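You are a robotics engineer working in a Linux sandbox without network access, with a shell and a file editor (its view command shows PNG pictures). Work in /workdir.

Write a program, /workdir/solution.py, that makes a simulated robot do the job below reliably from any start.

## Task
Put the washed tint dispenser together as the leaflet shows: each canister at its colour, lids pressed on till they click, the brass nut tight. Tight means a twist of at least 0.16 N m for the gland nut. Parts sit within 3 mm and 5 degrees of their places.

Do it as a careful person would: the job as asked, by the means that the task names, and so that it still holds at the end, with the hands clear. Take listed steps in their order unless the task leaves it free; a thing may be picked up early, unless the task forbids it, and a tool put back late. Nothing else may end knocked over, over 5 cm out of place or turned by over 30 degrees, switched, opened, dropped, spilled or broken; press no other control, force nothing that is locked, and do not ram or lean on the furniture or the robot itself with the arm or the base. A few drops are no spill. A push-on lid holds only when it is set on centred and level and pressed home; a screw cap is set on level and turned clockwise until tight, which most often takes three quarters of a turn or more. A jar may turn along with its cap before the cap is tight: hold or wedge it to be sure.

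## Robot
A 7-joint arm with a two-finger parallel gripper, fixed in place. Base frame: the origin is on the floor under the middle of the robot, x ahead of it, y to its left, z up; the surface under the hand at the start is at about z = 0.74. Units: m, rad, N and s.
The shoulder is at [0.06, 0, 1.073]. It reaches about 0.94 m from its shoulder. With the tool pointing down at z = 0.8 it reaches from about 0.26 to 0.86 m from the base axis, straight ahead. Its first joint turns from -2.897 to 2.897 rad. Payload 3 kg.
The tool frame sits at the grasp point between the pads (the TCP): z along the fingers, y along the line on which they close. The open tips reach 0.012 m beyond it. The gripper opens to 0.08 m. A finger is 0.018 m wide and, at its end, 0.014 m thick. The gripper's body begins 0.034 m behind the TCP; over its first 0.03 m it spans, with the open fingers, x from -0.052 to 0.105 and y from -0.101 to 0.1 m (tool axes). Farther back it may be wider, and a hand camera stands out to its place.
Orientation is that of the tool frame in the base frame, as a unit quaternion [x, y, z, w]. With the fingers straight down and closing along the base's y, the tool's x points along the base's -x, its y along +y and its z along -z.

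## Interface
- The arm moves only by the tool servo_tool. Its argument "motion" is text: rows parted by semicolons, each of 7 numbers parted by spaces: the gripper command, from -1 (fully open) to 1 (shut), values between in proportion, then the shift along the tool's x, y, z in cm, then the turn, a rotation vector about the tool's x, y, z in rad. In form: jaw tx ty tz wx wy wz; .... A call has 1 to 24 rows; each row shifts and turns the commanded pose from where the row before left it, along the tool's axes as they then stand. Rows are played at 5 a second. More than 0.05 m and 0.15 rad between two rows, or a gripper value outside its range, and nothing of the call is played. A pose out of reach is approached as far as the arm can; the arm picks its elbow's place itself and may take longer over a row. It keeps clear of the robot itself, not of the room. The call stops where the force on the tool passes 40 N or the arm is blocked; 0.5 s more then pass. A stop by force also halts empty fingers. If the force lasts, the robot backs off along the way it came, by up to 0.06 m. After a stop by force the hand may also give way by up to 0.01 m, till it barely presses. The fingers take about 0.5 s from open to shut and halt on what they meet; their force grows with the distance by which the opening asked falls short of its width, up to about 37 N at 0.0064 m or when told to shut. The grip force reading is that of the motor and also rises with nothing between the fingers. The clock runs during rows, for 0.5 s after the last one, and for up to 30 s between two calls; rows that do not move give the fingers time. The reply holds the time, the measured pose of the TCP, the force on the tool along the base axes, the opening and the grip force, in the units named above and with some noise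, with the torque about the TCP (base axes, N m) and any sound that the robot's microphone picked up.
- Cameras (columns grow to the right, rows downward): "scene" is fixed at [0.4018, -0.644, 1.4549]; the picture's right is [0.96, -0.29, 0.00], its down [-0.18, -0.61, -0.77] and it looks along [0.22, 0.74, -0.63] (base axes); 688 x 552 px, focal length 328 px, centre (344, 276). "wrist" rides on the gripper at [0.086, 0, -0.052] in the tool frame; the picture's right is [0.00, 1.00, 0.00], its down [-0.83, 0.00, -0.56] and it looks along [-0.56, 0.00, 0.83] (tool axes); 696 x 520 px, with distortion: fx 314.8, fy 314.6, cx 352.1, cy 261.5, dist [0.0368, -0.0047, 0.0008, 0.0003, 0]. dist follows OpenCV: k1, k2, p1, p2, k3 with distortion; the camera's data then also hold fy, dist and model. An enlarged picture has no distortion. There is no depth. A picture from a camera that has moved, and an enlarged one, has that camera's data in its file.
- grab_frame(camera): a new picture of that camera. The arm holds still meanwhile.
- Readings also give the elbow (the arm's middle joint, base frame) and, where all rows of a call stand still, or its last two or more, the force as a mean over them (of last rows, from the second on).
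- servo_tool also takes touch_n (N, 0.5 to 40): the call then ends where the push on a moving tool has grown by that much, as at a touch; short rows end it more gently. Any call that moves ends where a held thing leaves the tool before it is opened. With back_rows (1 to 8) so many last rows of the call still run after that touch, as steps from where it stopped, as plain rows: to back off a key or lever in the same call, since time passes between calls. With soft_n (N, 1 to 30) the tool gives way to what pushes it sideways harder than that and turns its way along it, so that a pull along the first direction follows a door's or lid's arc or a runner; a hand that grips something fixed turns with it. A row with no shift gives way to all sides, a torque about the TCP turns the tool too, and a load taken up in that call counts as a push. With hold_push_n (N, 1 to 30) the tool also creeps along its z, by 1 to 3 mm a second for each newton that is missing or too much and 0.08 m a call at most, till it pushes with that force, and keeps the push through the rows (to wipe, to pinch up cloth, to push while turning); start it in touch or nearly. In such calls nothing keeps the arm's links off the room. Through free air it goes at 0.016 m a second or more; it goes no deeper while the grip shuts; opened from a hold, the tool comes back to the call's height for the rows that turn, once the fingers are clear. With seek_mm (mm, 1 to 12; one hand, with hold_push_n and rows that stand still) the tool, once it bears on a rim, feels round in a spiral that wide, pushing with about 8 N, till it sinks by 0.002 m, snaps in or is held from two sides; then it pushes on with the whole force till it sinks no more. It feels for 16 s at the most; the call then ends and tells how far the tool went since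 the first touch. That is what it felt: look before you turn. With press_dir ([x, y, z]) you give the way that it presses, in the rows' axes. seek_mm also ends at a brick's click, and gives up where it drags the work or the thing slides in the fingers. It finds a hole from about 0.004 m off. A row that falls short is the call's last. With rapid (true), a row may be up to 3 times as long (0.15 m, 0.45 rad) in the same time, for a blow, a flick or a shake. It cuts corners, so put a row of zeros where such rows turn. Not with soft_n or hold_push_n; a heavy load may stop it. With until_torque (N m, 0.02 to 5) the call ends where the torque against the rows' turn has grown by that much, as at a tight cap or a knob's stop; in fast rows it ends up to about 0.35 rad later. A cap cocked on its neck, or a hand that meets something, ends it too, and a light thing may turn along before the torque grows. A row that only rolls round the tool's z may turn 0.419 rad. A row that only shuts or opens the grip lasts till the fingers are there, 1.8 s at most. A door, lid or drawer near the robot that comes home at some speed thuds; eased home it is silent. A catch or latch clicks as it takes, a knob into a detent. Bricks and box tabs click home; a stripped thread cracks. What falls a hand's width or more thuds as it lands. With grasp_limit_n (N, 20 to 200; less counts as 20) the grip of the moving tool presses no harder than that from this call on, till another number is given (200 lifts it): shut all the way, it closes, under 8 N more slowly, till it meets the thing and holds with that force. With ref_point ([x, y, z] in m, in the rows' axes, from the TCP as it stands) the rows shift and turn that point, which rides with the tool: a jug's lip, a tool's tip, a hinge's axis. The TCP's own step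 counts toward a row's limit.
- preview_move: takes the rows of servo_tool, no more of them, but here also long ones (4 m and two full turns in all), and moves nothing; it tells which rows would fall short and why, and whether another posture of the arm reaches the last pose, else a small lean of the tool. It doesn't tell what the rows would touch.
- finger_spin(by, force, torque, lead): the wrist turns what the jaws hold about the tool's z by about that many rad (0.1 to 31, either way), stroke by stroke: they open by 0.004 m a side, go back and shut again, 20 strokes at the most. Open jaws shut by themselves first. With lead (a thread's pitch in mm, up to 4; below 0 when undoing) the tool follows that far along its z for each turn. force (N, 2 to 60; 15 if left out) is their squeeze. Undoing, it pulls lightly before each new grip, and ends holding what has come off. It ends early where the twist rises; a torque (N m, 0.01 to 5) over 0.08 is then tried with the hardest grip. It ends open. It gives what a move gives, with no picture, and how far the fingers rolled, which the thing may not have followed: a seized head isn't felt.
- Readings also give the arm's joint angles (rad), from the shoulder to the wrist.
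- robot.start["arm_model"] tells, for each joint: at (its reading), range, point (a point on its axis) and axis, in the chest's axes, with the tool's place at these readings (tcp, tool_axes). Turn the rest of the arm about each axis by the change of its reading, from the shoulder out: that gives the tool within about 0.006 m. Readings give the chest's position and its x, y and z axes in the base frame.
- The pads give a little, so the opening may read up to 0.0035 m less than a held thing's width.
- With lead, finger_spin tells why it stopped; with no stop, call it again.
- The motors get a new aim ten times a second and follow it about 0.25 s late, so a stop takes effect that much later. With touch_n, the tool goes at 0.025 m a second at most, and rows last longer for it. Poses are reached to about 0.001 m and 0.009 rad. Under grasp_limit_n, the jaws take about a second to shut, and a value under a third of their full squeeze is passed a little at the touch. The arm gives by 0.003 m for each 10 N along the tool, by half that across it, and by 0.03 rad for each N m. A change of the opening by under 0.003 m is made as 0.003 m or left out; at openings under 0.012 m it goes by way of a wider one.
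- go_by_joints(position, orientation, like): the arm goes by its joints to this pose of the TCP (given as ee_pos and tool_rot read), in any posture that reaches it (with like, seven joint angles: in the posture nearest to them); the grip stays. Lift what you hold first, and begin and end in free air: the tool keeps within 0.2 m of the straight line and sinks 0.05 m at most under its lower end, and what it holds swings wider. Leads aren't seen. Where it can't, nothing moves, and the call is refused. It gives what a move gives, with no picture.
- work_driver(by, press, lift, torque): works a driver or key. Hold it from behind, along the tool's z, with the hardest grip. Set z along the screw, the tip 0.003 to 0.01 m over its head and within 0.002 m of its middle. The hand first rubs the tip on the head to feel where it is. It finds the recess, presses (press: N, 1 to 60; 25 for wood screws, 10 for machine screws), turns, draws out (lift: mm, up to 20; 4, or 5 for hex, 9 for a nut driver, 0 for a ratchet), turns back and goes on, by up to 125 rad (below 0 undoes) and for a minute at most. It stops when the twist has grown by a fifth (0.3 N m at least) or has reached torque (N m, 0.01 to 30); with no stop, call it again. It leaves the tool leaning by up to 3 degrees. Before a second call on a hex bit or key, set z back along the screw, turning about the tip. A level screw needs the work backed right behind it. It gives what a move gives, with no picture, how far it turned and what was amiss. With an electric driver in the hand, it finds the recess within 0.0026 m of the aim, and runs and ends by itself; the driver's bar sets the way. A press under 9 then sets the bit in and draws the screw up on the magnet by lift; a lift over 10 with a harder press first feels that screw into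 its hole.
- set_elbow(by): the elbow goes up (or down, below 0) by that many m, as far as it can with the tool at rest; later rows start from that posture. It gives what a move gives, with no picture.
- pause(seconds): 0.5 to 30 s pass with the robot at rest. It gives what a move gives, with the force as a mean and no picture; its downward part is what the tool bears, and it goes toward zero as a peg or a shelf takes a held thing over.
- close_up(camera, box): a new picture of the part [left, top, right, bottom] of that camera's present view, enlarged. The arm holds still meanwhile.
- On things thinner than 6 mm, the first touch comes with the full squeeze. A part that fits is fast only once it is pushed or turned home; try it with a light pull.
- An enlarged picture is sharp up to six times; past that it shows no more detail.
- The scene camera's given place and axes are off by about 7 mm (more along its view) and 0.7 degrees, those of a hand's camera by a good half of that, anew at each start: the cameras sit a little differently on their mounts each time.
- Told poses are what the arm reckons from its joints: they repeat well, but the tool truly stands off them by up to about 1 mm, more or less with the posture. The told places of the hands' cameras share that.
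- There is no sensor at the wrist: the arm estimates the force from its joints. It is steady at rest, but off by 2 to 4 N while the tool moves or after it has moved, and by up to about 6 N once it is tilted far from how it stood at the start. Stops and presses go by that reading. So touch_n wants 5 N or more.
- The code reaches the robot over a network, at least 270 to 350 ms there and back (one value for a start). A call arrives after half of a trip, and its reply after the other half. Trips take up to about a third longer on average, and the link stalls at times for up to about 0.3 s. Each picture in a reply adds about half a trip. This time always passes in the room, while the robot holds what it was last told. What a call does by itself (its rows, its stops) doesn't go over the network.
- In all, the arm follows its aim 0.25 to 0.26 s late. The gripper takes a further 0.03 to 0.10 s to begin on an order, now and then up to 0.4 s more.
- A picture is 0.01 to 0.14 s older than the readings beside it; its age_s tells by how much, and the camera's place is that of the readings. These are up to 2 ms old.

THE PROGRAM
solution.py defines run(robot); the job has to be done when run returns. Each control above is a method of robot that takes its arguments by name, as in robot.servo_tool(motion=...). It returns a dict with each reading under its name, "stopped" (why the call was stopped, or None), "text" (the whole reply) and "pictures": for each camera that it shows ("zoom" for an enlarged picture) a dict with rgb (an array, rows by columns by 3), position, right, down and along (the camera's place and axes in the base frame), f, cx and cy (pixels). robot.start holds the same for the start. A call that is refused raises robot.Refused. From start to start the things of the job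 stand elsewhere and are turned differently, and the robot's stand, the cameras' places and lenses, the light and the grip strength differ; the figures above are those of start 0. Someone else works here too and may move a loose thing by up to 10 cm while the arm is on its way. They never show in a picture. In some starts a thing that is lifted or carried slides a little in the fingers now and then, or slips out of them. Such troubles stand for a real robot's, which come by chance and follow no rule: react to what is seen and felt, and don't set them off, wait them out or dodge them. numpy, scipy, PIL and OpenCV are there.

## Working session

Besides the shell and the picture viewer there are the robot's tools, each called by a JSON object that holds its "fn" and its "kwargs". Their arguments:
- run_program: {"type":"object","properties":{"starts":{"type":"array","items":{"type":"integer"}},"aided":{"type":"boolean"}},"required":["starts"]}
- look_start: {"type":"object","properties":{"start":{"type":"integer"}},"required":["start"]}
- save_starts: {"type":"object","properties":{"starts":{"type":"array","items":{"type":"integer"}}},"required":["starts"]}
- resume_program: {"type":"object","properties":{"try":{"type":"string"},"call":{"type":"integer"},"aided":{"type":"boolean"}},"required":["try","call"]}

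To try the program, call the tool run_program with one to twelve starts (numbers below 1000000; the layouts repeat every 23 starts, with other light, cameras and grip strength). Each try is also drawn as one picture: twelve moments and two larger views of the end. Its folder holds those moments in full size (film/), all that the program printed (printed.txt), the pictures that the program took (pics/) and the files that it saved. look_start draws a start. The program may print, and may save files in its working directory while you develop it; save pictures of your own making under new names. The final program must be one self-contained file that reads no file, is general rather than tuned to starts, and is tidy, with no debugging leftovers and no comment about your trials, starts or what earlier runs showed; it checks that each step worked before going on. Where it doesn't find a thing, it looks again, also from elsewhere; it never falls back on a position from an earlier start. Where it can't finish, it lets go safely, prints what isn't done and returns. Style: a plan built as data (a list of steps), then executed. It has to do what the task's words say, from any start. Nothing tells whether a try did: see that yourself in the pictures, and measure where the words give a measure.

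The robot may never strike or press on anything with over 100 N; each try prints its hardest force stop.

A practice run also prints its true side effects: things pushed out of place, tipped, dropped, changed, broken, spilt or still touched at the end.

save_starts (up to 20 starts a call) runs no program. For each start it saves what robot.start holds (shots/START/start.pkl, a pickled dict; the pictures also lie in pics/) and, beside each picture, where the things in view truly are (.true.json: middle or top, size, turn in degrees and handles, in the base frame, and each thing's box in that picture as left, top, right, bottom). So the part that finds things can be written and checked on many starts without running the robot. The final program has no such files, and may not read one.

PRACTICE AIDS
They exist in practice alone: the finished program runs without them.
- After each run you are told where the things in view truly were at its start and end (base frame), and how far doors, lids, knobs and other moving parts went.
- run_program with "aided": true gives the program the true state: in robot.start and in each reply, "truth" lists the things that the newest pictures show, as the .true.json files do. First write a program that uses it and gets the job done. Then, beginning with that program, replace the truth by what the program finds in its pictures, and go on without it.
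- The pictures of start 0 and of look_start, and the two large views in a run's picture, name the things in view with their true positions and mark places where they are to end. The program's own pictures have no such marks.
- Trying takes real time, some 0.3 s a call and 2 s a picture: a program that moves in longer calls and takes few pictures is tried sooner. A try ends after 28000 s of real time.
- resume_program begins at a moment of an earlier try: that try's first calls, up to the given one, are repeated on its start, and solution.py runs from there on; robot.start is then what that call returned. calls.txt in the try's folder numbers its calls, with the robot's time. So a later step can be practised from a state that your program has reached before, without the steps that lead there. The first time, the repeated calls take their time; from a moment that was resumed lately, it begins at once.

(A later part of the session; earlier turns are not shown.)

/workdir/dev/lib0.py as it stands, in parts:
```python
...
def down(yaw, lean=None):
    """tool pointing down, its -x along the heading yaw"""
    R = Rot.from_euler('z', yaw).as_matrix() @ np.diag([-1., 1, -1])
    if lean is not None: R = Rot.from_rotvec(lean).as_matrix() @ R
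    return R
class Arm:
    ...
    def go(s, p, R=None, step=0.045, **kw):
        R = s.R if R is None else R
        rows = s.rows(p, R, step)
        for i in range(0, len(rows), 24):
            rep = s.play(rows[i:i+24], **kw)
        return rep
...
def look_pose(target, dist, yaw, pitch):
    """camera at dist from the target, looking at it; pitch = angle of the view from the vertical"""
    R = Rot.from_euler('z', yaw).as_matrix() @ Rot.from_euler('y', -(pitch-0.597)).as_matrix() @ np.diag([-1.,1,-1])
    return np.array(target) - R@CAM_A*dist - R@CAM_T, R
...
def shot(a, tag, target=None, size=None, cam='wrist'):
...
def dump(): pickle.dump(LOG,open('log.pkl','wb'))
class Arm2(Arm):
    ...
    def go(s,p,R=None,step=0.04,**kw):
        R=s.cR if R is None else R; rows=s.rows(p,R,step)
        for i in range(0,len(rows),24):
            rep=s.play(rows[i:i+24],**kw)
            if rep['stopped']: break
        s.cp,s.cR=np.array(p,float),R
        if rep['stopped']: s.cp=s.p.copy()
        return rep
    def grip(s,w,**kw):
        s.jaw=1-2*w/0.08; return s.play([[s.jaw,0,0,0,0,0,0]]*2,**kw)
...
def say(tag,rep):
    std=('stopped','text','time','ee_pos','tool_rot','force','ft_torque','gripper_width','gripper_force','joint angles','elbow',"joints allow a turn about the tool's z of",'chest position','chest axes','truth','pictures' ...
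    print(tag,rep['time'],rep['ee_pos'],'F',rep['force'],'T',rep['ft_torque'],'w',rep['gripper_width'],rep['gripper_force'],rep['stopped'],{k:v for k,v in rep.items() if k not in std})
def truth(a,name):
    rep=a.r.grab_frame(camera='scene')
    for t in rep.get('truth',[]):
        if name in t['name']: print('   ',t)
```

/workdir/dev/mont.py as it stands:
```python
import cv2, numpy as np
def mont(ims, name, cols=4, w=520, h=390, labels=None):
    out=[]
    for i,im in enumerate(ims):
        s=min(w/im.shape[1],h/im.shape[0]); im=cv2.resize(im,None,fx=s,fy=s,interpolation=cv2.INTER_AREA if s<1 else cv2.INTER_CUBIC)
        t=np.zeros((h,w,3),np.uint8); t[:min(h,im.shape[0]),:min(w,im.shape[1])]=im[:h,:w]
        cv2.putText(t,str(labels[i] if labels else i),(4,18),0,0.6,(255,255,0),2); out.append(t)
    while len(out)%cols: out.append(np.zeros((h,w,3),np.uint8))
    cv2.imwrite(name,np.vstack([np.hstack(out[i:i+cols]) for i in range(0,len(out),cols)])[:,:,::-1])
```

```bash
cd /workdir; cat $(ls -d runs/* | tail -1)/printed.txt | grep -v "^    {" ; grep "^    {" $(ls -d runs/* | tail -1)/printed.txt | grep "0.71"
```

```text
down 9.9 [0.5562, -0.0615, 0.8031] F [0.4, 1.3, -0.8] T [-0.24, 0.05, -0.03] w 0.0749 0.1 None {}
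grip 11.9 [0.5559, -0.0616, 0.8031] F [0.5, 1.0, -0.8] T [-0.24, 0.11, 0.02] w 0.0498 35.7 None {'mean force': [0.47, 1.06, -0.87]}
lift 14.5 [0.5554, -0.0622, 1.0302] F [0.2, 1.7, -1.8] T [-0.21, 0.07, -0.12] w 0.0498 36.1 None {}
hover 20.4 [0.715, -0.189, 0.8662] F [-1.1, 2.5, -2.7] T [-0.33, 0.03, 0.05] w 0.0498 36.2 None {}
seek 39.9 [0.7132, -0.1878, 0.8485] F [3.9, -2.2, 5.8] T [-0.47, 0.1, -0.04] w 0.0498 35.6 None {'mean force': [0.89, 0.6, 5.58], 'the tool went since the first touch': [-0.0017, 0.0014, 0.0]}
open 41.6 [0.7133, -0.1877, 0.8484] F [1.0, 1.8, -1.0] T [-0.24, 0.21, -0.14] w 0.0597 0.0 None {'mean force': [1.09, 1.75, -1.01]}
down 54.2 [0.5264, -0.2558, 0.829] F [-0.5, 0.4, -1.2] T [-0.08, 0.12, 0.13] w 0.0498 0.1 None {}
grip 56.4 [0.5262, -0.2556, 0.8287] F [-0.5, 1.0, -0.9] T [-0.15, 0.0, 0.18] w 0.0122 36.3 None {'mean force': [-0.45, 1.01, -0.9]}
lift 58.8 [0.528, -0.2573, 1.027] F [0.4, 1.1, -1.8] T [-0.06, 0.16, -0.08] w 0.0122 35.9 None {}
hover 63.5 [0.7142, -0.1869, 0.9512] F [1.6, 1.5, -1.3] T [-0.16, 0.23, 0.12] w 0.0122 35.8 None {}
seek 86.2 [0.7168, -0.1853, 0.8781] F [-2.5, 1.6, 5.4] T [-0.28, 0.43, 0.03] w 0.0122 36.1 None {'mean force': [0.22, -0.49, 4.99], 'the tool went since the first touch': [0.0026, 0.0005, -0.0003]}
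open 88.6 [0.717, -0.1856, 0.8781] F [0.5, 2.1, -2.2] T [-0.22, 0.04, 0.02] w 0.0403 0.1 None {'mean force': [0.27, 2.24, -2.14]}
down 101.8 [0.4405, -0.1961, 0.7558] F [0.2, 1.6, -1.7] T [-0.09, 0.14, 0.03] w 0.0799 0.1 None {}
grip 103.8 [0.4404, -0.1961, 0.7561] F [0.0, 1.6, -1.6] T [-0.11, 0.12, 0.04] w 0.0561 35.3 None {'mean force': [0.09, 1.59, -1.64]}
lift 106.6 [0.4446, -0.1985, 1.0291] F [-0.2, 0.5, -1.5] T [-0.07, 0.04, -0.06] w 0.0561 36.1 None {}
hover 112.0 [0.7151, -0.1885, 0.9129] F [0.6, 1.0, -0.2] T [-0.16, 0.09, 0.04] w 0.0561 35.9 None {}
lower 115.5 [0.7151, -0.1885, 0.8762] F [-0.4, 2.5, -1.2] T [-0.28, -0.03, 0.11] w 0.0561 36.1 None {}
seek 119.4 [0.7139, -0.1894, 0.8685] F [0.6, 1.9, 1.0] T [-0.2, 0.06, -0.09] w 0.0561 35.6 stopped in row 3: it sank and bears again, or is held from two sides; the commanded pose is now the measured one {'mean force': [-0.18, 1.38, 5.39], 'the tool went since the first touch': [-0.0013, -0.0009, -0.006], 'stopped in row 3': 'it sank and bears again, or is held from two sides; the commanded pose is now the measured one'}
open 121.9 [0.7142, -0.1896, 0.8673] F [0.6, 1.3, -0.8] T [-0.27, 0.1, -0.01] w 0.07 0.0 None {'mean force': [0.75, 1.58, -0.27]}
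down 134.6 [0.7578, -0.3245, 0.8389] F [0.3, 1.3, -0.8] T [-0.22, 0.02, 0.05] w 0.0399 0.0 None {}
grip 136.6 [0.7575, -0.3249, 0.8389] F [-0.1, 0.8, -0.9] T [-0.17, 0.0, 0.06] w 0.0116 35.7 None {'mean force': [0.06, 0.84, -0.81]}
lift 138.9 [0.7576, -0.3281, 1.0264] F [-0.2, 2.2, -2.9] T [-0.24, 0.05, -0.01] w 0.0119 36.0 None {}
hover 143.0 [0.7147, -0.2654, 0.9537] F [-0.3, 1.3, -1.6] T [-0.06, 0.12, 0.05] w 0.0119 36.2 None {}
seek 156.6 [0.7118, -0.2636, 0.9048] F [0.9, 1.2, -0.8] T [-0.09, 0.22, 0.21] w 0.0119 35.8 stopped in row 3: it sank and bears again, or is held from two sides; the commanded pose is now the measured one {'mean force': [0.39, 1.58, 4.22], 'the tool went since the first touch': [-0.0037, 0.0007, -0.0033], 'stopped in row 3': 'it sank and bears again, or is held from two sides; the commanded pose is now the measured one'}
open 158.5 [0.7119, -0.2637, 0.9047] F [0.4, 1.5, -1.9] T [-0.07, 0.13, 0.14] w 0.0399 0.0 None {'mean force': [0.53, 1.45, -1.83]}
    {'name': 'blue tint canister', 'centre': [0.715, -0.187, 0.822], 'size': [0.05, 0.05, 0.075], 'yaw': 73.0, 'tilt': 0, 'foot_top_z': [0.785, 0.86]}
    {'name': 'stirring paddle', 'centre': [0.716, -0.186, 0.844], 'size': [0.042, 0.042, 0.108], 'yaw': 59.0, 'tilt': 0, 'foot_top_z': [0.79, 0.898]}
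    {'name': 'canister lid', 'centre': [0.715, -0.188, 0.859], 'size': [0.057, 0.057, 0.013], 'yaw': -109.0, 'tilt': 0, 'foot_top_z': [0.852, 0.865]}
    {'name': 'pump plunger', 'centre': [0.714, -0.263, 0.868], 'size': [0.018, 0.018, 0.112], 'yaw': -66.0, 'tilt': 3, 'foot_top_z': [0.811, 0.924]}
```

```bash
cd /workdir; python3 -c "
import pickle,sys; sys.path.insert(0,'dev')
from mont import *
L=pickle.load(open('runs/007_start1/log.pkl','rb'))
idx=[i for i,l in enumerate(L) if l[1]=='wrist' and ('pre' not in l[0]) and '_at' not in l[0]]
mont([L[i][2]['rgb'] for i in idx],'pics/a.png',4,520,390,[f'{i} {L[i][0]}' for i in idx])
"
```

```text
(no output)
```

View /workdir/pics/a.png

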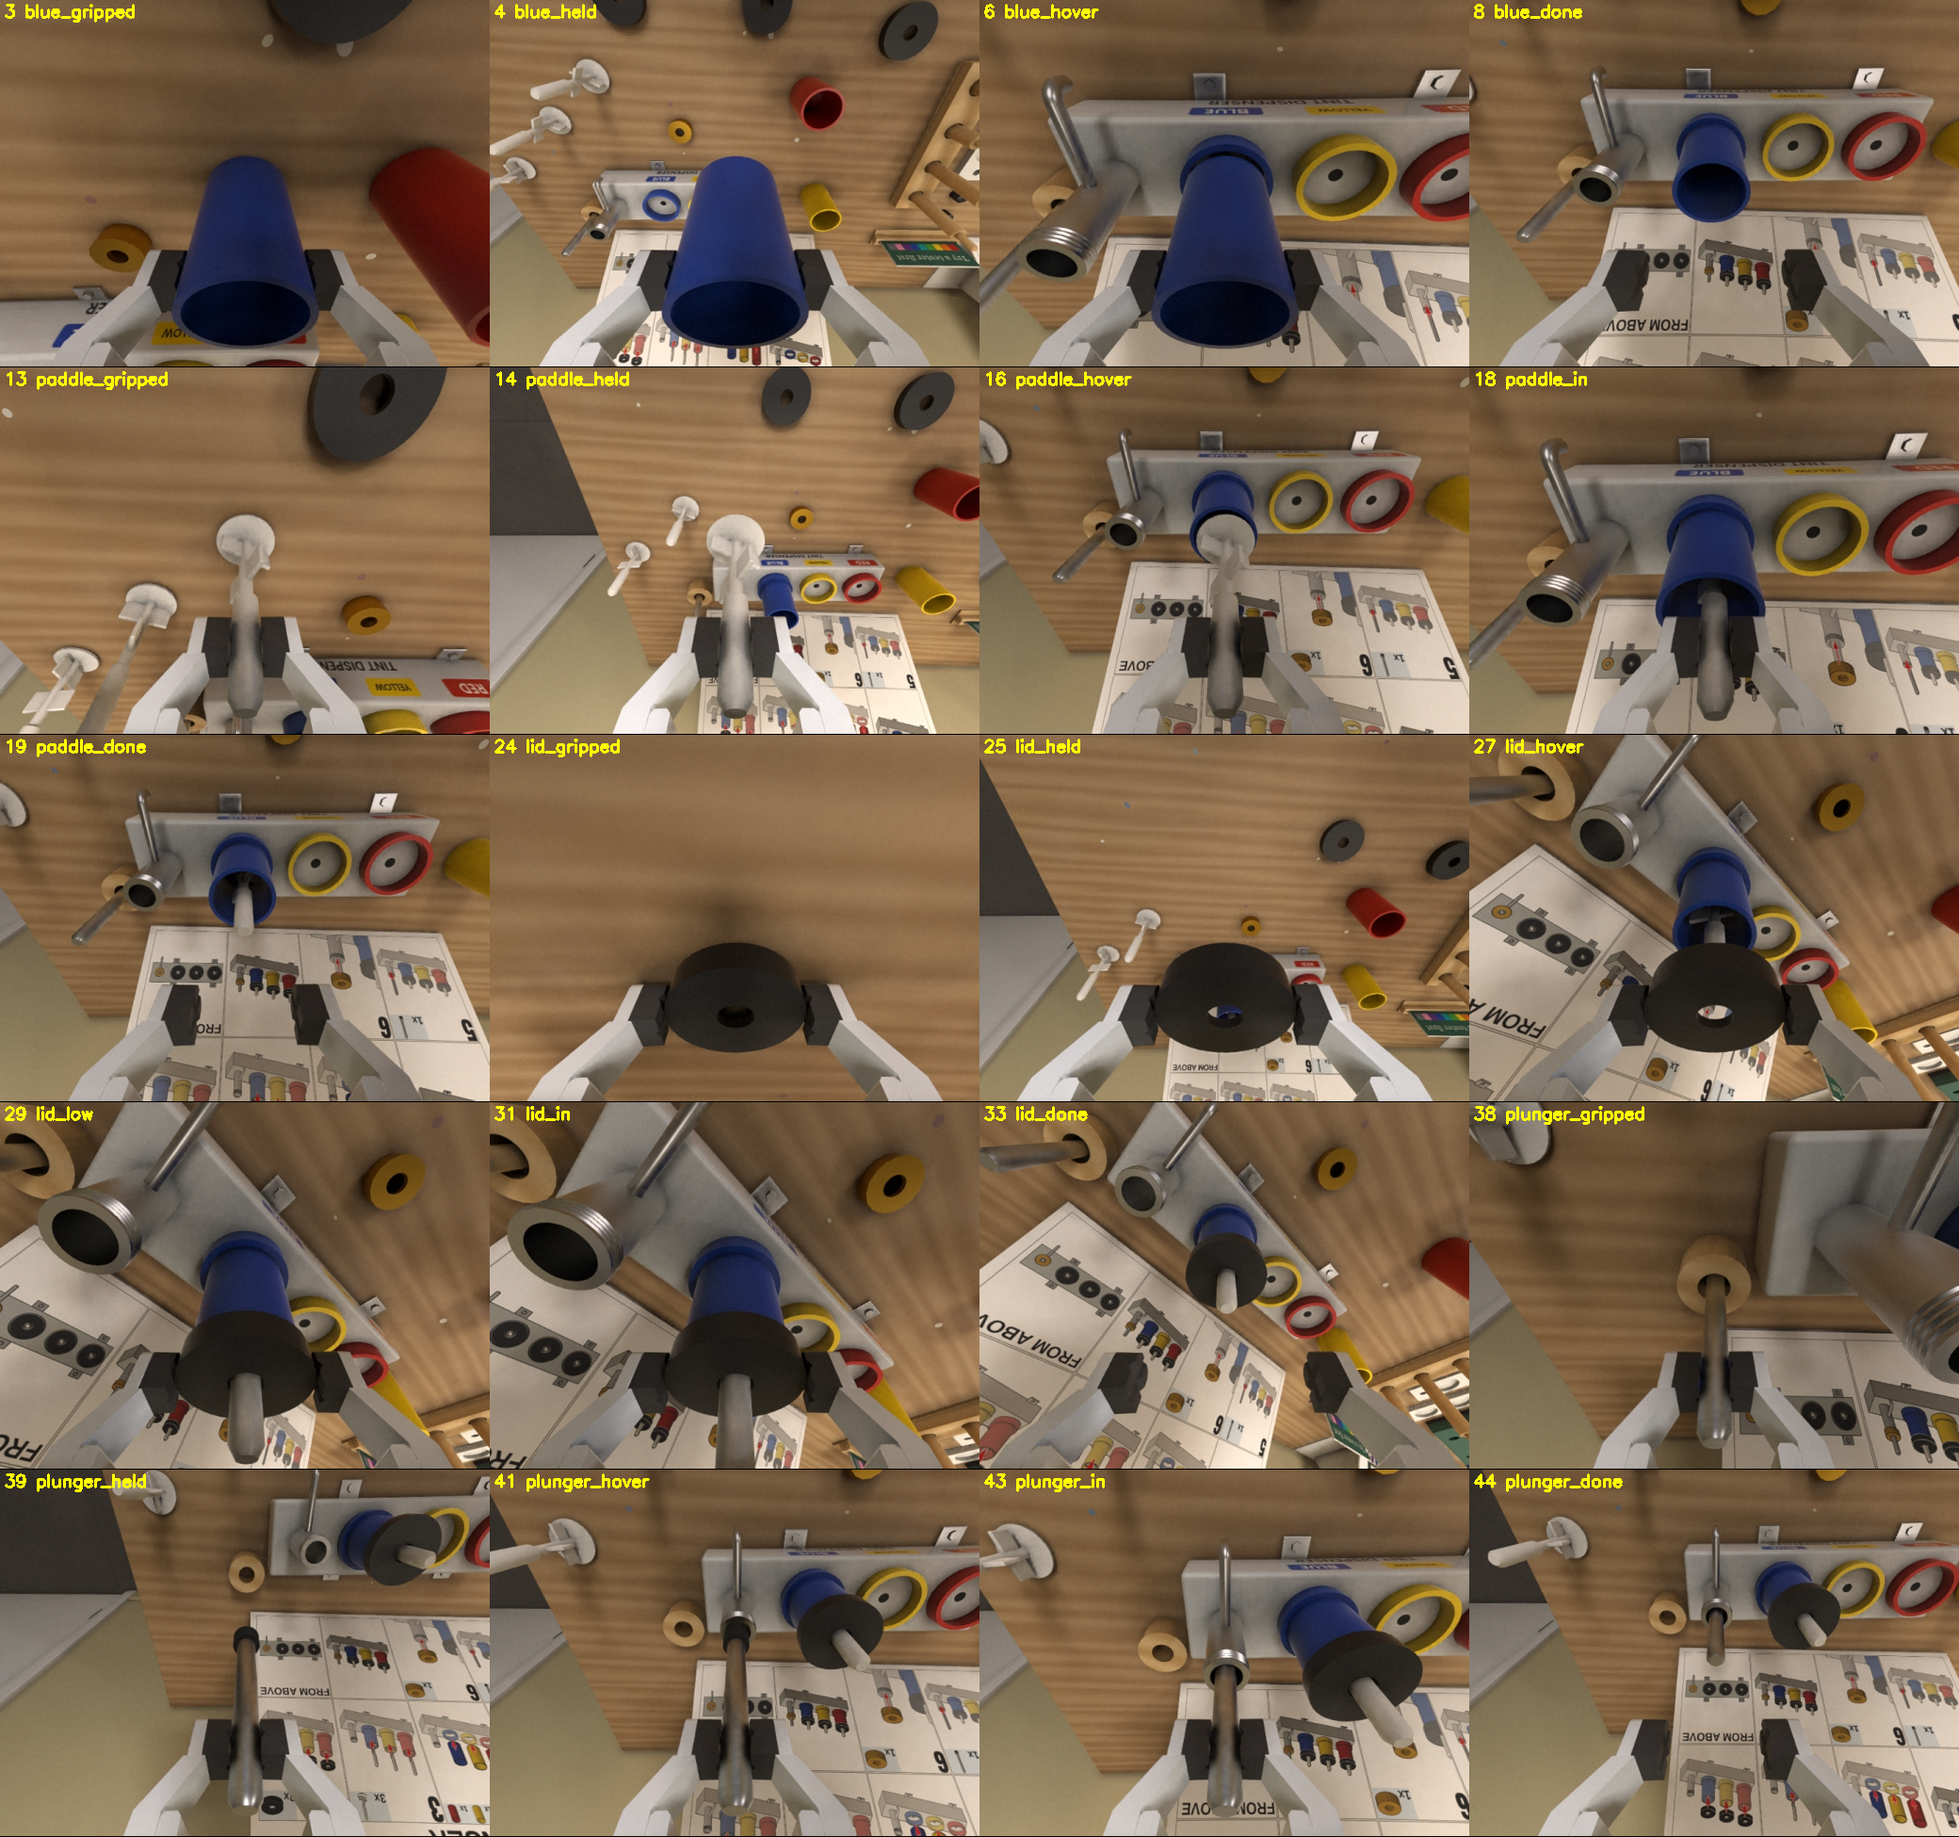

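```bash
cd /workdir; tail -14 runs/007_start1/calls.txt; python3 - <<'EOF'
import re
s=open('/workdir/dev/lib0.py').read()
s=s.replace("""        if rep['stopped']: s.cp=s.p.copy()
        return rep""","""        if rep['stopped']: s.cp=s.p.copy()
        elif not kw: s.cp=s.cp+0.5*(s.p-s.cp)
        return rep""")
open('/workdir/dev/lib0.py','w').write(s)
EOF
cat > dev/e5.py <<'EOF'
def run(robot):
    a = Arm2(robot); a.jaw=1
    blue=np.array([0.7147,-0.1883]); barrel=np.array([0.7144,-0.2634])
    say('start',robot.start)
    z=a.p[2]
    for i in range(12):
        z-=0.003; rep=a.go([*barrel,z],down(0),step=0.003); say('push',rep)
        if rep['force'][2]>20: break
    say('open',a.grip(0.04)); a.go(a.cp+[0,0,0.08],step=0.02); shot(a,'plunger_done',a.cp-[0,0,0.09],0.1); truth(a,'plunger')
    a.go([*blue,0.96],down(0)); a.grip(0.024)
    z=0.880; a.go([*blue,z],step=0.02); shot(a,'press')
    for i in range(12):
        z-=0.001; rep=a.go([*blue,z],step=0.003); say('press',rep)
        if rep['force'][2]>28: break
    a.go([*blue,1.0]); truth(a,'lid')
    xy=[0.6014,-0.1492]
    a.go([*xy,1.0]); a.grip(0.06); a.go([*xy,0.76],step=0.03); a.go([*xy,0.76]); say('grip',a.grip(0)); shot(a,'nut')
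    a.go([*xy,1.0]); a.go([*barrel,1.0]); a.go([*barrel,0.925]); a.go([*barrel,0.925]); shot(a,'nut_hover',[*barrel,0.905],0.06)
    say('lower',a.go([*barrel,0.855],step=0.005,touch_n=6)); shot(a,'nut_low',[*barrel,0.865],0.07); truth(a,'nut')
    dump()
EOF
cat dev/lib0.py dev/e5.py > solution.py
```

```text
86 138.9 s servo_tool
87 139.3 s grab_frame
88 139.9 s close_up
89 141.4 s servo_tool
90 143.0 s servo_tool
91 143.4 s grab_frame
92 143.9 s close_up
93 156.6 s servo_tool
94 156.9 s grab_frame
95 158.5 s servo_tool
96 160.1 s servo_tool
97 160.4 s grab_frame
98 160.9 s close_up
99 161.4 s grab_frame
```

{"fn": "resume_program", "kwargs": {"try": "007_start1", "call": 93, "aided": true}}

```text
start 1: the program ran to its end; ended at 206 s after 39 calls; force stops 1, the hardest at 40 N; side effects: tint gland is still touched; picture: runs/008_start1/film.png
truly, at the start (base frame, m): red tint canister middle [0.551, 0.039, 0.777], turned -52.0 degrees; stirring paddle middle [0.588, -0.335, 0.794], turned -113.0 degrees; yellow tint canister middle [0.728, 0.082, 0.777], turned -104.0 degrees; stirring paddle middle [0.527, -0.257, 0.794], turned 62.0 degrees; blue tint canister middle [0.555, -0.062, 0.777], turned 73.0 degrees; stirring paddle middle [0.67, -0.43, 0.794], turned -175.0 degrees; pump plunger middle [0.757, -0.325, 0.801], turned -68.0 degrees; canister lid middle [0.48, 0.145, 0.746], turned -160.0 degrees; canister lid middle [0.45, -0.027, 0.746], turned 160.0 degrees; canister lid middle [0.442, -0.195, 0.746], turned -152.0 degrees; gland nut middle [0.601, -0.149, 0.747], turned 105.0 degrees
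truly, at the end (base frame, m): red tint canister middle [0.551, 0.039, 0.777], turned -52.0 degrees; stirring paddle middle [0.588, -0.335, 0.794], turned -113.0 degrees; yellow tint canister middle [0.728, 0.082, 0.777], turned -104.0 degrees; stirring paddle middle [0.714, -0.188, 0.844], turned 57.0 degrees; blue tint canister middle [0.714, -0.188, 0.822], turned 69.0 degrees; stirring paddle middle [0.67, -0.43, 0.794], turned -175.0 degrees; pump plunger middle [0.715, -0.262, 0.841], turned -67.0 degrees; canister lid middle [0.48, 0.145, 0.746], turned -160.0 degrees; canister lid middle [0.45, -0.027, 0.746], turned 160.0 degrees; canister lid middle [0.714, -0.188, 0.858], turned -109.0 degrees; gland nut middle [0.715, -0.264, 0.862], turned 105.0 degrees; plunger holder middle [0.757, -0.324, 0.755], turned -67.0 degrees; leaflet middle [0.925, -0.112, 0.873], turned -92.0 degrees
  {'name': 'plunger holder', 'centre': [0.757, -0.324, 0.755], 'size': [0.048, 0.048, 0.03], 'yaw': -67.0, 'tilt': 0, 'foot_top_z': [0.74, 0.77]}
press 173.9 [0.7157, -0.1896, 0.886] F [-1.4, 1.7, 11.2] T [-0.97, -0.01, -0.09] w 0.0241 0.0 None {'stops so far': '1, the hardest at 40 N'}
press 175.1 [0.7163, -0.189, 0.8849] F [-2.6, 2.0, 15.1] T [-1.31, -0.06, -0.07] w 0.0241 0.0 None {'stops so far': '1, the hardest at 40 N'}
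press 176.4 [0.7165, -0.1885, 0.8842] F [-2.5, 1.5, 19.4] T [-1.55, -0.04, -0.09] w 0.0241 0.2 None {'stops so far': '1, the hardest at 40 N'}
press 177.6 [0.7153, -0.188, 0.8772] F [-0.6, 2.3, 17.7] T [-0.12, 0.2, 0.07] w 0.0241 0.7 None {'heard': 'snap', 'stops so far': '1, the hardest at 40 N'}
press 178.7 [0.7152, -0.1882, 0.8771] F [-0.6, 2.4, 21.0] T [-0.15, 0.23, 0.07] w 0.0241 1.1 None {'stops so far': '1, the hardest at 40 N'}
press 179.8 [0.7154, -0.1883, 0.8771] F [-1.6, 2.7, 24.4] T [-0.13, 0.28, 0.07] w 0.0241 0.8 None {'stops so far': '1, the hardest at 40 N'}
press 180.9 [0.7152, -0.1883, 0.8771] F [-1.0, 1.9, 26.8] T [0.05, 0.31, -0.02] w 0.0241 1.1 None {'stops so far': '1, the hardest at 40 N'}
press 182.2 [0.7155, -0.1884, 0.8771] F [-2.7, 2.4, 32.0] T [0.09, 0.37, -0.02] w 0.0241 0.4 None {'stops so far': '1, the hardest at 40 N'}
    {'name': 'canister lid', 'centre': [0.48, 0.145, 0.746], 'size': [0.057, 0.057, 0.013], 'yaw': -160.0, 'tilt': 0, 'foot_top_z': [0.74, 0.753]}
    {'name': 'canister lid', 'centre': [0.45, -0.027, 0.746], 'size': [0.057, 0.057, 0.013], 'yaw': 160.0, 'tilt': 0, 'foot_top_z': [0.74, 0.753]}
    {'name': 'canister lid', 'centre': [0.714, -0.188, 0.858], 'size': [0.057, 0.057, 0.013], 'yaw': -109.0, 'tilt': 0, 'foot_top_z': [0.851, 0.864]}
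grip 192.3 [0.6014, -0.1497, 0.7578] F [-1.2, 0.6, -1.8] T [-0.15, -0.13, 0.02] w 0.0343 36.0 None {'mean force': [-0.9, 0.44, -1.83], 'stops so far': '1, the hardest at 40 N'}
lower 203.8 [0.7149, -0.2641, 0.8729] F [0.1, 1.9, -0.4] T [-0.2, 0.04, 0.02] w 0.0343 35.6 stopped in row 13: the force on the tool changed by as much as was asked; the commanded pose now lies on the row's line, as far along as the tool got {'stops so far': '1, the hardest at 40 N', 'stopped in row 13': "the force on the tool changed by as much as was asked; the commanded pose now lies on the row's line, as far along as the tool got"}
    {'name': 'gland nut', 'centre': [0.715, -0.264, 0.862], 'size': [0.036, 0.036, 0.014], 'yaw': 105.0, 'tilt': 0, 'foot_top_z': [0.855, 0.869]}
```

```bash
cd /workdir; cat $(ls -d runs/* | tail -1)/printed.txt | grep -v "^    {" ; grep "^    {" $(ls -d runs/* | tail -1)/printed.txt | grep "0.71"
```

```text
start 156.6 [0.7118, -0.2637, 0.9051] F [0.9, 1.2, -0.8] T [-0.09, 0.22, 0.21] w 0.0119 36.1 stopped in row 3: it sank and bears again, or is held from two sides; the commanded pose is now the measured one {'mean force': [0.39, 1.58, 4.22], 'the tool went since the first touch': [-0.0037, 0.0007, -0.0033], 'stopped in row 3': 'it sank and bears again, or is held from two sides; the commanded pose is now the measured one', 'arm_model': {'at': [-0.98506, -0.61366, -0.05009, 2.63946, -0.03211, 1.11422, -1.01177], 'range': [[-2.86234, 2.86234], [-1.72788, 1.72788], [-2.86234, 2.86234], [0.10472, 3.03687], [-2.86234, 2.86234], [-0.57596, 3.12414], [-3.64774, 2.07694]], 'point': [[0.06, 0.0, 0.0], [0.06, 0.0, 0.0], [-0.0406, 0.1516, 0.2584], [-0.0068, 0.0932, 0.3058], [0.1931, -0.2313, 0.211], [0.1931, -0.2313, 0.211], [0.2398, -0.3061, 0.1041]], 'axis': [[0.0, 0.0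, 1.0], [0.8333, 0.5529, 0.0], [-0.3183, 0.4798, 0.8176], [0.8549, 0.518, 0.0289], [0.4762, -0.7614, -0.4398], [0.8478, 0.5303, 0.0], [0.0006, -0.001, -1.0]], 'slides': [False, False, False, False, False, False, False], 'tcp': [0.2399, -0.3062, 0.0041], 'tool_axes': [[-1.0, 0.0, -0.0006], [0.0, 1.0, -0.001], [0.0006, -0.001, -1.0]]}}
push 157.8 [0.714, -0.2632, 0.9049] F [-2.3, 3.4, 3.8] T [-0.1, 0.41, 0.0] w 0.0119 36.2 None {}
push 159.1 [0.7152, -0.2638, 0.9048] F [-2.1, 1.5, 9.6] T [-0.03, 0.29, 0.0] w 0.0119 35.8 None {}
push 160.3 [0.7158, -0.2641, 0.9032] F [-4.0, 2.8, 17.6] T [-0.05, 0.31, -0.01] w 0.0119 35.9 None {}
push 161.8 [0.7162, -0.2641, 0.9028] F [-5.2, 3.4, 27.6] T [-0.15, 0.19, -0.04] w 0.0119 36.3 None {}
open 164.1 [0.7161, -0.264, 0.9027] F [-0.9, 1.0, -0.4] T [-0.16, -0.1, -0.09] w 0.0399 0.1 None {'mean force': [-1.11, 1.1, -0.36]}
press 173.9 [0.7157, -0.1896, 0.886] F [-1.4, 1.7, 11.2] T [-0.97, -0.01, -0.09] w 0.0241 0.0 None {'stops so far': '1, the hardest at 40 N'}
press 175.1 [0.7163, -0.189, 0.8849] F [-2.6, 2.0, 15.1] T [-1.31, -0.06, -0.07] w 0.0241 0.0 None {'stops so far': '1, the hardest at 40 N'}
press 176.4 [0.7165, -0.1885, 0.8842] F [-2.5, 1.5, 19.4] T [-1.55, -0.04, -0.09] w 0.0241 0.2 None {'stops so far': '1, the hardest at 40 N'}
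press 177.6 [0.7153, -0.188, 0.8772] F [-0.6, 2.3, 17.7] T [-0.12, 0.2, 0.07] w 0.0241 0.7 None {'heard': 'snap', 'stops so far': '1, the hardest at 40 N'}
press 178.7 [0.7152, -0.1882, 0.8771] F [-0.6, 2.4, 21.0] T [-0.15, 0.23, 0.07] w 0.0241 1.1 None {'stops so far': '1, the hardest at 40 N'}
press 179.8 [0.7154, -0.1883, 0.8771] F [-1.6, 2.7, 24.4] T [-0.13, 0.28, 0.07] w 0.0241 0.8 None {'stops so far': '1, the hardest at 40 N'}
press 180.9 [0.7152, -0.1883, 0.8771] F [-1.0, 1.9, 26.8] T [0.05, 0.31, -0.02] w 0.0241 1.1 None {'stops so far': '1, the hardest at 40 N'}
press 182.2 [0.7155, -0.1884, 0.8771] F [-2.7, 2.4, 32.0] T [0.09, 0.37, -0.02] w 0.0241 0.4 None {'stops so far': '1, the hardest at 40 N'}
grip 192.3 [0.6014, -0.1497, 0.7578] F [-1.2, 0.6, -1.8] T [-0.15, -0.13, 0.02] w 0.0343 36.0 None {'mean force': [-0.9, 0.44, -1.83], 'stops so far': '1, the hardest at 40 N'}
lower 203.8 [0.7149, -0.2641, 0.8729] F [0.1, 1.9, -0.4] T [-0.2, 0.04, 0.02] w 0.0343 35.6 stopped in row 13: the force on the tool changed by as much as was asked; the commanded pose now lies on the row's line, as far along as the tool got {'stops so far': '1, the hardest at 40 N', 'stopped in row 13': "the force on the tool changed by as much as was asked; the commanded pose now lies on the row's line, as far along as the tool got"}
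    {'name': 'pump plunger', 'centre': [0.716, -0.263, 0.866], 'size': [0.018, 0.018, 0.112], 'yaw': -67.0, 'tilt': 1, 'foot_top_z': [0.809, 0.922]}
    {'name': 'canister lid', 'centre': [0.714, -0.188, 0.858], 'size': [0.057, 0.057, 0.013], 'yaw': -109.0, 'tilt': 0, 'foot_top_z': [0.851, 0.864]}
    {'name': 'gland nut', 'centre': [0.715, -0.264, 0.862], 'size': [0.036, 0.036, 0.014], 'yaw': 105.0, 'tilt': 0, 'foot_top_z': [0.855, 0.869]}
```

```bash
cd /workdir; sed -i "s/'truth','pictures')/'truth','pictures','arm_model','stops so far')/" dev/lib0.py; tail -5 runs/008_start1/calls.txt; cat > dev/e6.py <<'EOF'
def run(robot):
    a = Arm2(robot); a.jaw=1
    barrel=np.array([0.7144,-0.2634])
    say('start',robot.start)
    a.go([*barrel,0.953],down(0)); a.go([*barrel,0.953],down(0))
    say('in',a.go([*barrel,0.915],step=0.004,touch_n=6))
    for off in ([0,0],[0.003,0],[-0.003,0]):
        a.go([*(barrel+off),0.912],step=0.003); z=0.912
        for i in range(16):
            z-=0.002; rep=a.go([*(barrel+off),z],step=0.003,touch_n=39); say(f'push {z:.3f}',rep)
            if rep['force'][2]>30: break
        shot(a,'in',a.p-[0,0,0.02],0.08); truth(a,'plunger')
        say('up',a.go([*(barrel+off),0.915],step=0.003,touch_n=30))
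    dump()
EOF
cat dev/lib0.py dev/e6.py > solution.py
```

```text
128 200.2 s close_up
129 203.8 s servo_tool
130 204.2 s grab_frame
131 204.7 s close_up
132 205.2 s grab_frame
```

{"fn": "resume_program", "kwargs": {"try": "007_start1", "call": 92, "aided": true}}

```text
start 1: the program ran to its end; ended at 217 s after 64 calls; force stops 0; side effects: tint plunger is still touched; picture: runs/009_start1/film.png
truly, at the start (base frame, m): red tint canister middle [0.551, 0.039, 0.777], turned -52.0 degrees; stirring paddle middle [0.588, -0.335, 0.794], turned -113.0 degrees; yellow tint canister middle [0.728, 0.082, 0.777], turned -104.0 degrees; stirring paddle middle [0.527, -0.257, 0.794], turned 62.0 degrees; blue tint canister middle [0.555, -0.062, 0.777], turned 73.0 degrees; stirring paddle middle [0.67, -0.43, 0.794], turned -175.0 degrees; pump plunger middle [0.757, -0.325, 0.801], turned -68.0 degrees; canister lid middle [0.48, 0.145, 0.746], turned -160.0 degrees; canister lid middle [0.45, -0.027, 0.746], turned 160.0 degrees; canister lid middle [0.442, -0.195, 0.746], turned -152.0 degrees; gland nut middle [0.601, -0.149, 0.747], turned 105.0 degrees
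truly, at the end (base frame, m): red tint canister middle [0.551, 0.039, 0.777], turned -52.0 degrees; stirring paddle middle [0.588, -0.335, 0.794], turned -113.0 degrees; yellow tint canister middle [0.728, 0.082, 0.777], turned -104.0 degrees; stirring paddle middle [0.715, -0.188, 0.844], turned 57.0 degrees; blue tint canister middle [0.714, -0.188, 0.822], turned 69.0 degrees; stirring paddle middle [0.67, -0.43, 0.794], turned -175.0 degrees; pump plunger middle [0.714, -0.262, 0.863], turned -74.0 degrees; canister lid middle [0.48, 0.145, 0.746], turned -160.0 degrees; canister lid middle [0.45, -0.027, 0.746], turned 160.0 degrees; canister lid middle [0.715, -0.188, 0.859], turned -109.0 degrees; gland nut middle [0.601, -0.149, 0.747], turned 105.0 degrees; plunger holder middle [0.757, -0.324, 0.755], turned -67.0 degrees; leaflet middle [0.925, -0.112, 0.873], turned -92.0 degrees
ool changed by as much as was asked; the commanded pose now lies on the row's line, as far along as the tool got"}
push 0.910 196.3 [0.7142, -0.2632, 0.9134] F [2.3, 1.7, 0.4] T [-0.02, -0.19, -0.08] w 0.0119 36.3 None {}
push 0.908 197.3 [0.7131, -0.2633, 0.9101] F [1.3, 2.5, 0.1] T [-0.05, -0.26, -0.06] w 0.0119 36.5 None {}
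push 0.906 198.4 [0.7127, -0.2633, 0.9086] F [2.4, 3.3, 0.8] T [-0.09, -0.18, 0.03] w 0.0119 35.7 None {}
push 0.904 199.4 [0.7128, -0.2631, 0.9072] F [2.9, 2.5, 0.3] T [-0.08, -0.17, 0.1] w 0.0119 36.1 None {}
push 0.902 200.4 [0.7125, -0.2635, 0.905] F [2.3, 2.4, 2.4] T [-0.3, -0.2, 0.06] w 0.0119 35.7 None {}
push 0.900 201.5 [0.7124, -0.2635, 0.9049] F [1.0, 3.1, 6.9] T [-0.21, -0.11, 0.07] w 0.0119 36.3 None {}
push 0.898 202.5 [0.7124, -0.2637, 0.9048] F [0.8, 3.3, 7.8] T [-0.21, -0.07, 0.06] w 0.0119 36.6 None {}
push 0.896 203.6 [0.7124, -0.2641, 0.9044] F [-0.1, 3.5, 10.9] T [-0.16, 0.01, 0.06] w 0.0119 35.9 None {}
push 0.894 204.7 [0.7126, -0.2643, 0.9041] F [-1.1, 3.9, 14.1] T [-0.13, 0.1, 0.06] w 0.0119 35.7 None {}
push 0.892 205.7 [0.7128, -0.2644, 0.9039] F [-2.8, 4.1, 17.8] T [-0.08, 0.23, 0.1] w 0.0119 36.1 None {}
push 0.890 206.8 [0.7131, -0.2645, 0.9034] F [-2.5, 3.8, 18.8] T [-0.12, 0.33, 0.1] w 0.0119 36.0 None {}
push 0.888 207.8 [0.7131, -0.2644, 0.9032] F [-0.9, 3.0, 22.6] T [-0.03, 0.3, 0.01] w 0.0119 35.8 None {}
push 0.886 208.9 [0.7134, -0.2647, 0.9029] F [-1.9, 3.1, 25.4] T [-0.01, 0.28, 0.01] w 0.0119 36.1 None {}
push 0.884 210.0 [0.714, -0.2652, 0.9021] F [-1.9, 2.9, 26.1] T [0.04, 0.3, 0.05] w 0.0119 36.2 None {}
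push 0.882 211.0 [0.7142, -0.2652, 0.9017] F [-0.8, 3.1, 29.4] T [0.07, 0.28, 0.06] w 0.0119 36.3 None {}
push 0.880 212.1 [0.7145, -0.265, 0.9007] F [-0.7, 3.6, 30.2] T [0.12, 0.46, 0.0] w 0.0119 36.1 None {}
    {'name': 'pump plunger', 'centre': [0.715, -0.264, 0.863], 'size': [0.018, 0.018, 0.112], 'yaw': -74.0, 'tilt': 2, 'foot_top_z': [0.807, 0.919]}
    {'name': 'plunger holder', 'centre': [0.757, -0.324, 0.755], 'size': [0.048, 0.048, 0.03], 'yaw': -67.0, 'tilt': 0, 'foot_top_z': [0.74, 0.77]}
up 217.2 [0.7135, -0.2619, 0.8997] F [7.6, 1.3, -6.1] T [-0.17, 0.27, 0.03] w 0.0119 36.0 stopped in row 12: the force on the tool changed by as much as was asked; the commanded pose now lies on the row's line, as far along as the tool got {'stopped in row 12': "the force on the tool changed by as much as was asked; the commanded pose now lies on the row's line, as far along as the tool got"}
```

```bash
cd /workdir; cat $(ls -d runs/* | tail -1)/printed.txt | cut -c1-220 | grep -v holder
```

```text
start 143.9 [0.7152, -0.2653, 0.9541] F [-0.3, 1.3, -2.1] T [-0.07, 0.13, 0.03] w 0.0119 35.7 None {'2.12 times; it has an f, cx and cy of its own': ''}
in 149.1 [0.7146, -0.263, 0.9145] F [0.3, 2.2, -1.5] T [-0.33, 0.06, 0.1] w 0.0119 36.2 None {}
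push 0.910 151.4 [0.7147, -0.263, 0.9098] F [0.6, 3.0, -1.8] T [-0.33, 0.13, 0.0] w 0.0119 35.7 None {}
push 0.908 152.7 [0.7146, -0.2629, 0.9084] F [1.1, 1.0, 0.1] T [-0.17, -0.37, 0.04] w 0.0119 35.7 None {}
push 0.906 153.9 [0.715, -0.2629, 0.9066] F [1.9, 1.5, 2.1] T [-0.15, 0.06, 0.1] w 0.0119 35.8 None {}
push 0.904 154.9 [0.715, -0.263, 0.9056] F [0.7, 1.0, 3.3] T [-0.16, -0.02, 0.14] w 0.0119 36.2 None {}
push 0.902 156.0 [0.7148, -0.2629, 0.9055] F [1.2, 1.0, 6.0] T [-0.2, -0.03, 0.17] w 0.0119 35.2 None {}
push 0.900 157.0 [0.7149, -0.2631, 0.9054] F [0.6, 1.7, 8.7] T [-0.09, 0.11, 0.03] w 0.0119 36.3 None {}
push 0.898 158.1 [0.715, -0.2632, 0.9053] F [-0.3, 2.1, 12.4] T [-0.06, 0.17, 0.03] w 0.0119 36.1 None {}
push 0.896 159.2 [0.7151, -0.2633, 0.9052] F [-0.6, 2.1, 13.9] T [-0.05, 0.18, 0.04] w 0.0119 35.9 None {}
push 0.894 160.2 [0.7153, -0.2635, 0.9051] F [-1.5, 2.4, 17.4] T [-0.02, 0.22, 0.03] w 0.0119 34.8 None {}
push 0.892 161.2 [0.7155, -0.2638, 0.9043] F [-2.3, 2.4, 19.9] T [-0.01, 0.22, 0.07] w 0.0119 35.7 None {}
push 0.890 162.3 [0.7158, -0.2639, 0.9039] F [-2.9, 3.0, 22.2] T [-0.03, 0.28, 0.1] w 0.0119 35.9 None {}
push 0.888 163.3 [0.7161, -0.264, 0.9036] F [-2.3, 2.9, 25.2] T [-0.02, 0.25, 0.09] w 0.0119 36.0 None {}
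push 0.886 164.4 [0.7164, -0.2639, 0.9033] F [-4.1, 2.5, 28.1] T [-0.04, 0.22, 0.05] w 0.0119 36.1 None {}
push 0.884 165.4 [0.7166, -0.2643, 0.9031] F [-5.2, 3.5, 30.2] T [0.01, 0.09, 0.07] w 0.0119 35.2 None {}
    {'name': 'pump plunger', 'centre': [0.716, -0.263, 0.866], 'size': [0.018, 0.018, 0.112], 'yaw': -68.0, 'tilt': 1, 'foot_top_z': [0.809, 0.922]}
up 170.1 [0.7141, -0.262, 0.9032] F [6.5, -0.2, -19.8] T [-0.15, -0.3, 0.04] w 0.0119 36.4 None {}
push 0.910 172.4 [0.716, -0.2633, 0.9035] F [-4.3, 1.4, -22.2] T [0.09, 0.14, 0.05] w 0.0119 36.1 None {}
push 0.908 173.5 [0.7161, -0.2633, 0.9038] F [-4.5, 1.7, -18.5] T [0.1, 0.16, 0.05] w 0.0119 36.2 None {}
push 0.906 174.6 [0.7161, -0.2635, 0.9039] F [-5.7, 2.2, -15.1] T [0.13, 0.12, 0.05] w 0.0119 36.3 None {}
push 0.904 175.6 [0.7162, -0.2637, 0.9039] F [-7.2, 2.8, -11.8] T [0.14, 0.13, 0.04] w 0.0119 35.5 None {}
push 0.902 176.7 [0.7164, -0.2636, 0.9039] F [-8.4, 2.2, -8.7] T [0.08, 0.15, 0.03] w 0.0119 36.4 None {}
push 0.900 177.7 [0.7165, -0.2639, 0.9039] F [-9.7, 3.6, -5.2] T [0.13, 0.14, 0.09] w 0.0119 36.4 None {}
push 0.898 178.8 [0.7166, -0.264, 0.9039] F [-11.2, 2.9, -2.0] T [0.15, 0.13, 0.09] w 0.0119 36.5 None {}
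push 0.896 179.9 [0.7167, -0.2643, 0.9039] F [-12.7, 3.2, 1.6] T [0.18, 0.13, 0.1] w 0.0119 36.0 None {}
push 0.894 181.0 [0.7169, -0.2647, 0.904] F [-10.8, 2.9, 4.3] T [0.19, 0.11, 0.06] w 0.0119 35.8 None {}
push 0.892 182.1 [0.717, -0.2649, 0.904] F [-12.0, 3.4, 7.7] T [0.19, 0.11, 0.05] w 0.0119 35.5 None {}
push 0.890 183.1 [0.7171, -0.265, 0.9039] F [-13.2, 2.4, 10.8] T [0.2, 0.08, 0.02] w 0.0119 35.9 None {}
push 0.888 184.2 [0.7174, -0.2653, 0.9041] F [-14.6, 2.7, 14.1] T [0.21, 0.09, 0.02] w 0.0119 35.6 None {}
push 0.886 185.2 [0.7175, -0.2655, 0.904] F [-15.4, 3.1, 15.6] T [0.22, 0.05, 0.01] w 0.0119 35.9 None {}
push 0.884 186.2 [0.7177, -0.2657, 0.9039] F [-13.9, 2.8, 18.5] T [0.22, 0.03, 0.01] w 0.0119 36.0 None {}
push 0.882 187.2 [0.7178, -0.2658, 0.9035] F [-15.1, 3.1, 21.7] T [0.25, 0.02, 0.04] w 0.0119 36.2 None {}
push 0.880 188.2 [0.7181, -0.2661, 0.9033] F [-16.7, 3.8, 24.3] T [0.23, -0.07, 0.07] w 0.0119 35.7 None {}
    {'name': 'pump plunger', 'centre': [0.717, -0.264, 0.866], 'size': [0.018, 0.018, 0.112], 'yaw': -71.0, 'tilt': 3, 'foot_top_z': [0.809, 0.922]}
up 193.3 [0.7175, -0.2637, 0.9039] F [-7.6, 3.6, -8.8] T [-0.13, 0.18, 0.01] w 0.0119 35.4 stopped in row 12: the force on the tool changed by as much as was asked; the commanded pose now lies on the row's line, as far a
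push 0.910 196.3 [0.7142, -0.2632, 0.9134] F [2.3, 1.7, 0.4] T [-0.02, -0.19, -0.08] w 0.0119 36.3 None {}
push 0.908 197.3 [0.7131, -0.2633, 0.9101] F [1.3, 2.5, 0.1] T [-0.05, -0.26, -0.06] w 0.0119 36.5 None {}
push 0.906 198.4 [0.7127, -0.2633, 0.9086] F [2.4, 3.3, 0.8] T [-0.09, -0.18, 0.03] w 0.0119 35.7 None {}
push 0.904 199.4 [0.7128, -0.2631, 0.9072] F [2.9, 2.5, 0.3] T [-0.08, -0.17, 0.1] w 0.0119 36.1 None {}
push 0.902 200.4 [0.7125, -0.2635, 0.905] F [2.3, 2.4, 2.4] T [-0.3, -0.2, 0.06] w 0.0119 35.7 None {}
push 0.900 201.5 [0.7124, -0.2635, 0.9049] F [1.0, 3.1, 6.9] T [-0.21, -0.11, 0.07] w 0.0119 36.3 None {}
push 0.898 202.5 [0.7124, -0.2637, 0.9048] F [0.8, 3.3, 7.8] T [-0.21, -0.07, 0.06] w 0.0119 36.6 None {}
push 0.896 203.6 [0.7124, -0.2641, 0.9044] F [-0.1, 3.5, 10.9] T [-0.16, 0.01, 0.06] w 0.0119 35.9 None {}
push 0.894 204.7 [0.7126, -0.2643, 0.9041] F [-1.1, 3.9, 14.1] T [-0.13, 0.1, 0.06] w 0.0119 35.7 None {}
push 0.892 205.7 [0.7128, -0.2644, 0.9039] F [-2.8, 4.1, 17.8] T [-0.08, 0.23, 0.1] w 0.0119 36.1 None {}
push 0.890 206.8 [0.7131, -0.2645, 0.9034] F [-2.5, 3.8, 18.8] T [-0.12, 0.33, 0.1] w 0.0119 36.0 None {}
push 0.888 207.8 [0.7131, -0.2644, 0.9032] F [-0.9, 3.0, 22.6] T [-0.03, 0.3, 0.01] w 0.0119 35.8 None {}
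push 0.886 208.9 [0.7134, -0.2647, 0.9029] F [-1.9, 3.1, 25.4] T [-0.01, 0.28, 0.01] w 0.0119 36.1 None {}
push 0.884 210.0 [0.714, -0.2652, 0.9021] F [-1.9, 2.9, 26.1] T [0.04, 0.3, 0.05] w 0.0119 36.2 None {}
push 0.882 211.0 [0.7142, -0.2652, 0.9017] F [-0.8, 3.1, 29.4] T [0.07, 0.28, 0.06] w 0.0119 36.3 None {}
push 0.880 212.1 [0.7145, -0.265, 0.9007] F [-0.7, 3.6, 30.2] T [0.12, 0.46, 0.0] w 0.0119 36.1 None {}
    {'name': 'pump plunger', 'centre': [0.715, -0.264, 0.863], 'size': [0.018, 0.018, 0.112], 'yaw': -74.0, 'tilt': 2, 'foot_top_z': [0.807, 0.919]}
up 217.2 [0.7135, -0.2619, 0.8997] F [7.6, 1.3, -6.1] T [-0.17, 0.27, 0.03] w 0.0119 36.0 stopped in row 12: the force on the tool changed by as much as was asked; the commanded pose now lies on the row's line, as far al
```

```bash
cd /workdir; cat > dev/e7.py <<'EOF'
def run(robot):
    a = Arm2(robot)
    B=np.array([0.7144,-0.2634,0.835])
    a.go([0.5,-0.2,1.05],down(0))
    for yaw,pitch in [(1.3,0.0),(1.3,0.12),(-1.57,0.0),(-1.57,0.1)]:
        p,R=look_pose(B,0.2,yaw,pitch)
        a.go(p,R); a.go(p,R); shot(a,'bore',B,0.035)
    p,R=look_pose(B,0.2,1.57,1.0); a.go(p+[0,0,0.05],R); a.go(p,R); shot(a,'side',B-[0.02,0,0.01],0.1)
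    p,R=look_pose([0.87,-0.2,0.83],0.25,0,1.0); a.go([0.6,-0.2,1.05],down(0)); a.go(p,R); shot(a,'leaflet',[[0.875,-0.16,0.82],[0.875,-0.06,0.82],[0.875,0.03,0.82]],0.09)
    dump()
EOF
cat dev/lib0.py dev/e7.py > solution.py
```

```text
(no output)
```

{"fn": "run_program", "kwargs": {"starts": [1], "aided": true}}

```text
start 1: the program ran to its end; ended at 30 s after 27 calls; force stops 0; side effects: none; picture: runs/010_start1/film.png
truly, at the start (base frame, m): red tint canister middle [0.551, 0.039, 0.777], turned -52.0 degrees; stirring paddle middle [0.588, -0.335, 0.794], turned -113.0 degrees; yellow tint canister middle [0.728, 0.082, 0.777], turned -104.0 degrees; stirring paddle middle [0.527, -0.257, 0.794], turned 62.0 degrees; blue tint canister middle [0.555, -0.062, 0.777], turned 73.0 degrees; stirring paddle middle [0.67, -0.43, 0.794], turned -175.0 degrees; pump plunger middle [0.757, -0.325, 0.801], turned -68.0 degrees; canister lid middle [0.48, 0.145, 0.746], turned -160.0 degrees; canister lid middle [0.45, -0.027, 0.746], turned 160.0 degrees; canister lid middle [0.442, -0.195, 0.746], turned -152.0 degrees; gland nut middle [0.601, -0.149, 0.747], turned 105.0 degrees
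truly, at the end (base frame, m): red tint canister middle [0.551, 0.039, 0.777], turned -52.0 degrees; stirring paddle middle [0.588, -0.335, 0.794], turned -113.0 degrees; yellow tint canister middle [0.728, 0.082, 0.777], turned -104.0 degrees; stirring paddle middle [0.527, -0.257, 0.794], turned 62.0 degrees; blue tint canister middle [0.555, -0.062, 0.777], turned 73.0 degrees; stirring paddle middle [0.67, -0.43, 0.794], turned -175.0 degrees; pump plunger middle [0.757, -0.325, 0.801], turned -68.0 degrees; canister lid middle [0.48, 0.145, 0.746], turned -160.0 degrees; canister lid middle [0.45, -0.027, 0.746], turned 160.0 degrees; canister lid middle [0.442, -0.195, 0.746], turned -152.0 degrees; gland nut middle [0.601, -0.149, 0.747], turned 105.0 degrees; plunger holder middle [0.757, -0.325, 0.755], turned -68.0 degrees; leaflet middle [0.925, -0.112, 0.873], turned -92.0 degrees
leaflet 836 is not a number from 0 to 696
leaflet 1750 is not a number from 0 to 696
```

```bash
cd /workdir; python3 -c "
import pickle,sys,glob; sys.path.insert(0,'dev')
from mont import *
L=pickle.load(open(sorted(glob.glob('runs/*'))[-1]+'/log.pkl','rb'))
idx=[i for i,l in enumerate(L) if l[1]=='zoom']
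mont([(255*(L[i][2]['rgb'][::-1,::-1]/255.)**(0.5 if L[i][0]=='bore' else 0.8)).astype(np.uint8) for i in idx],'pics/a.png',4,520,390,[f'{i} {L[i][0]}' for i in idx])
"
```

```text
(no output)
```

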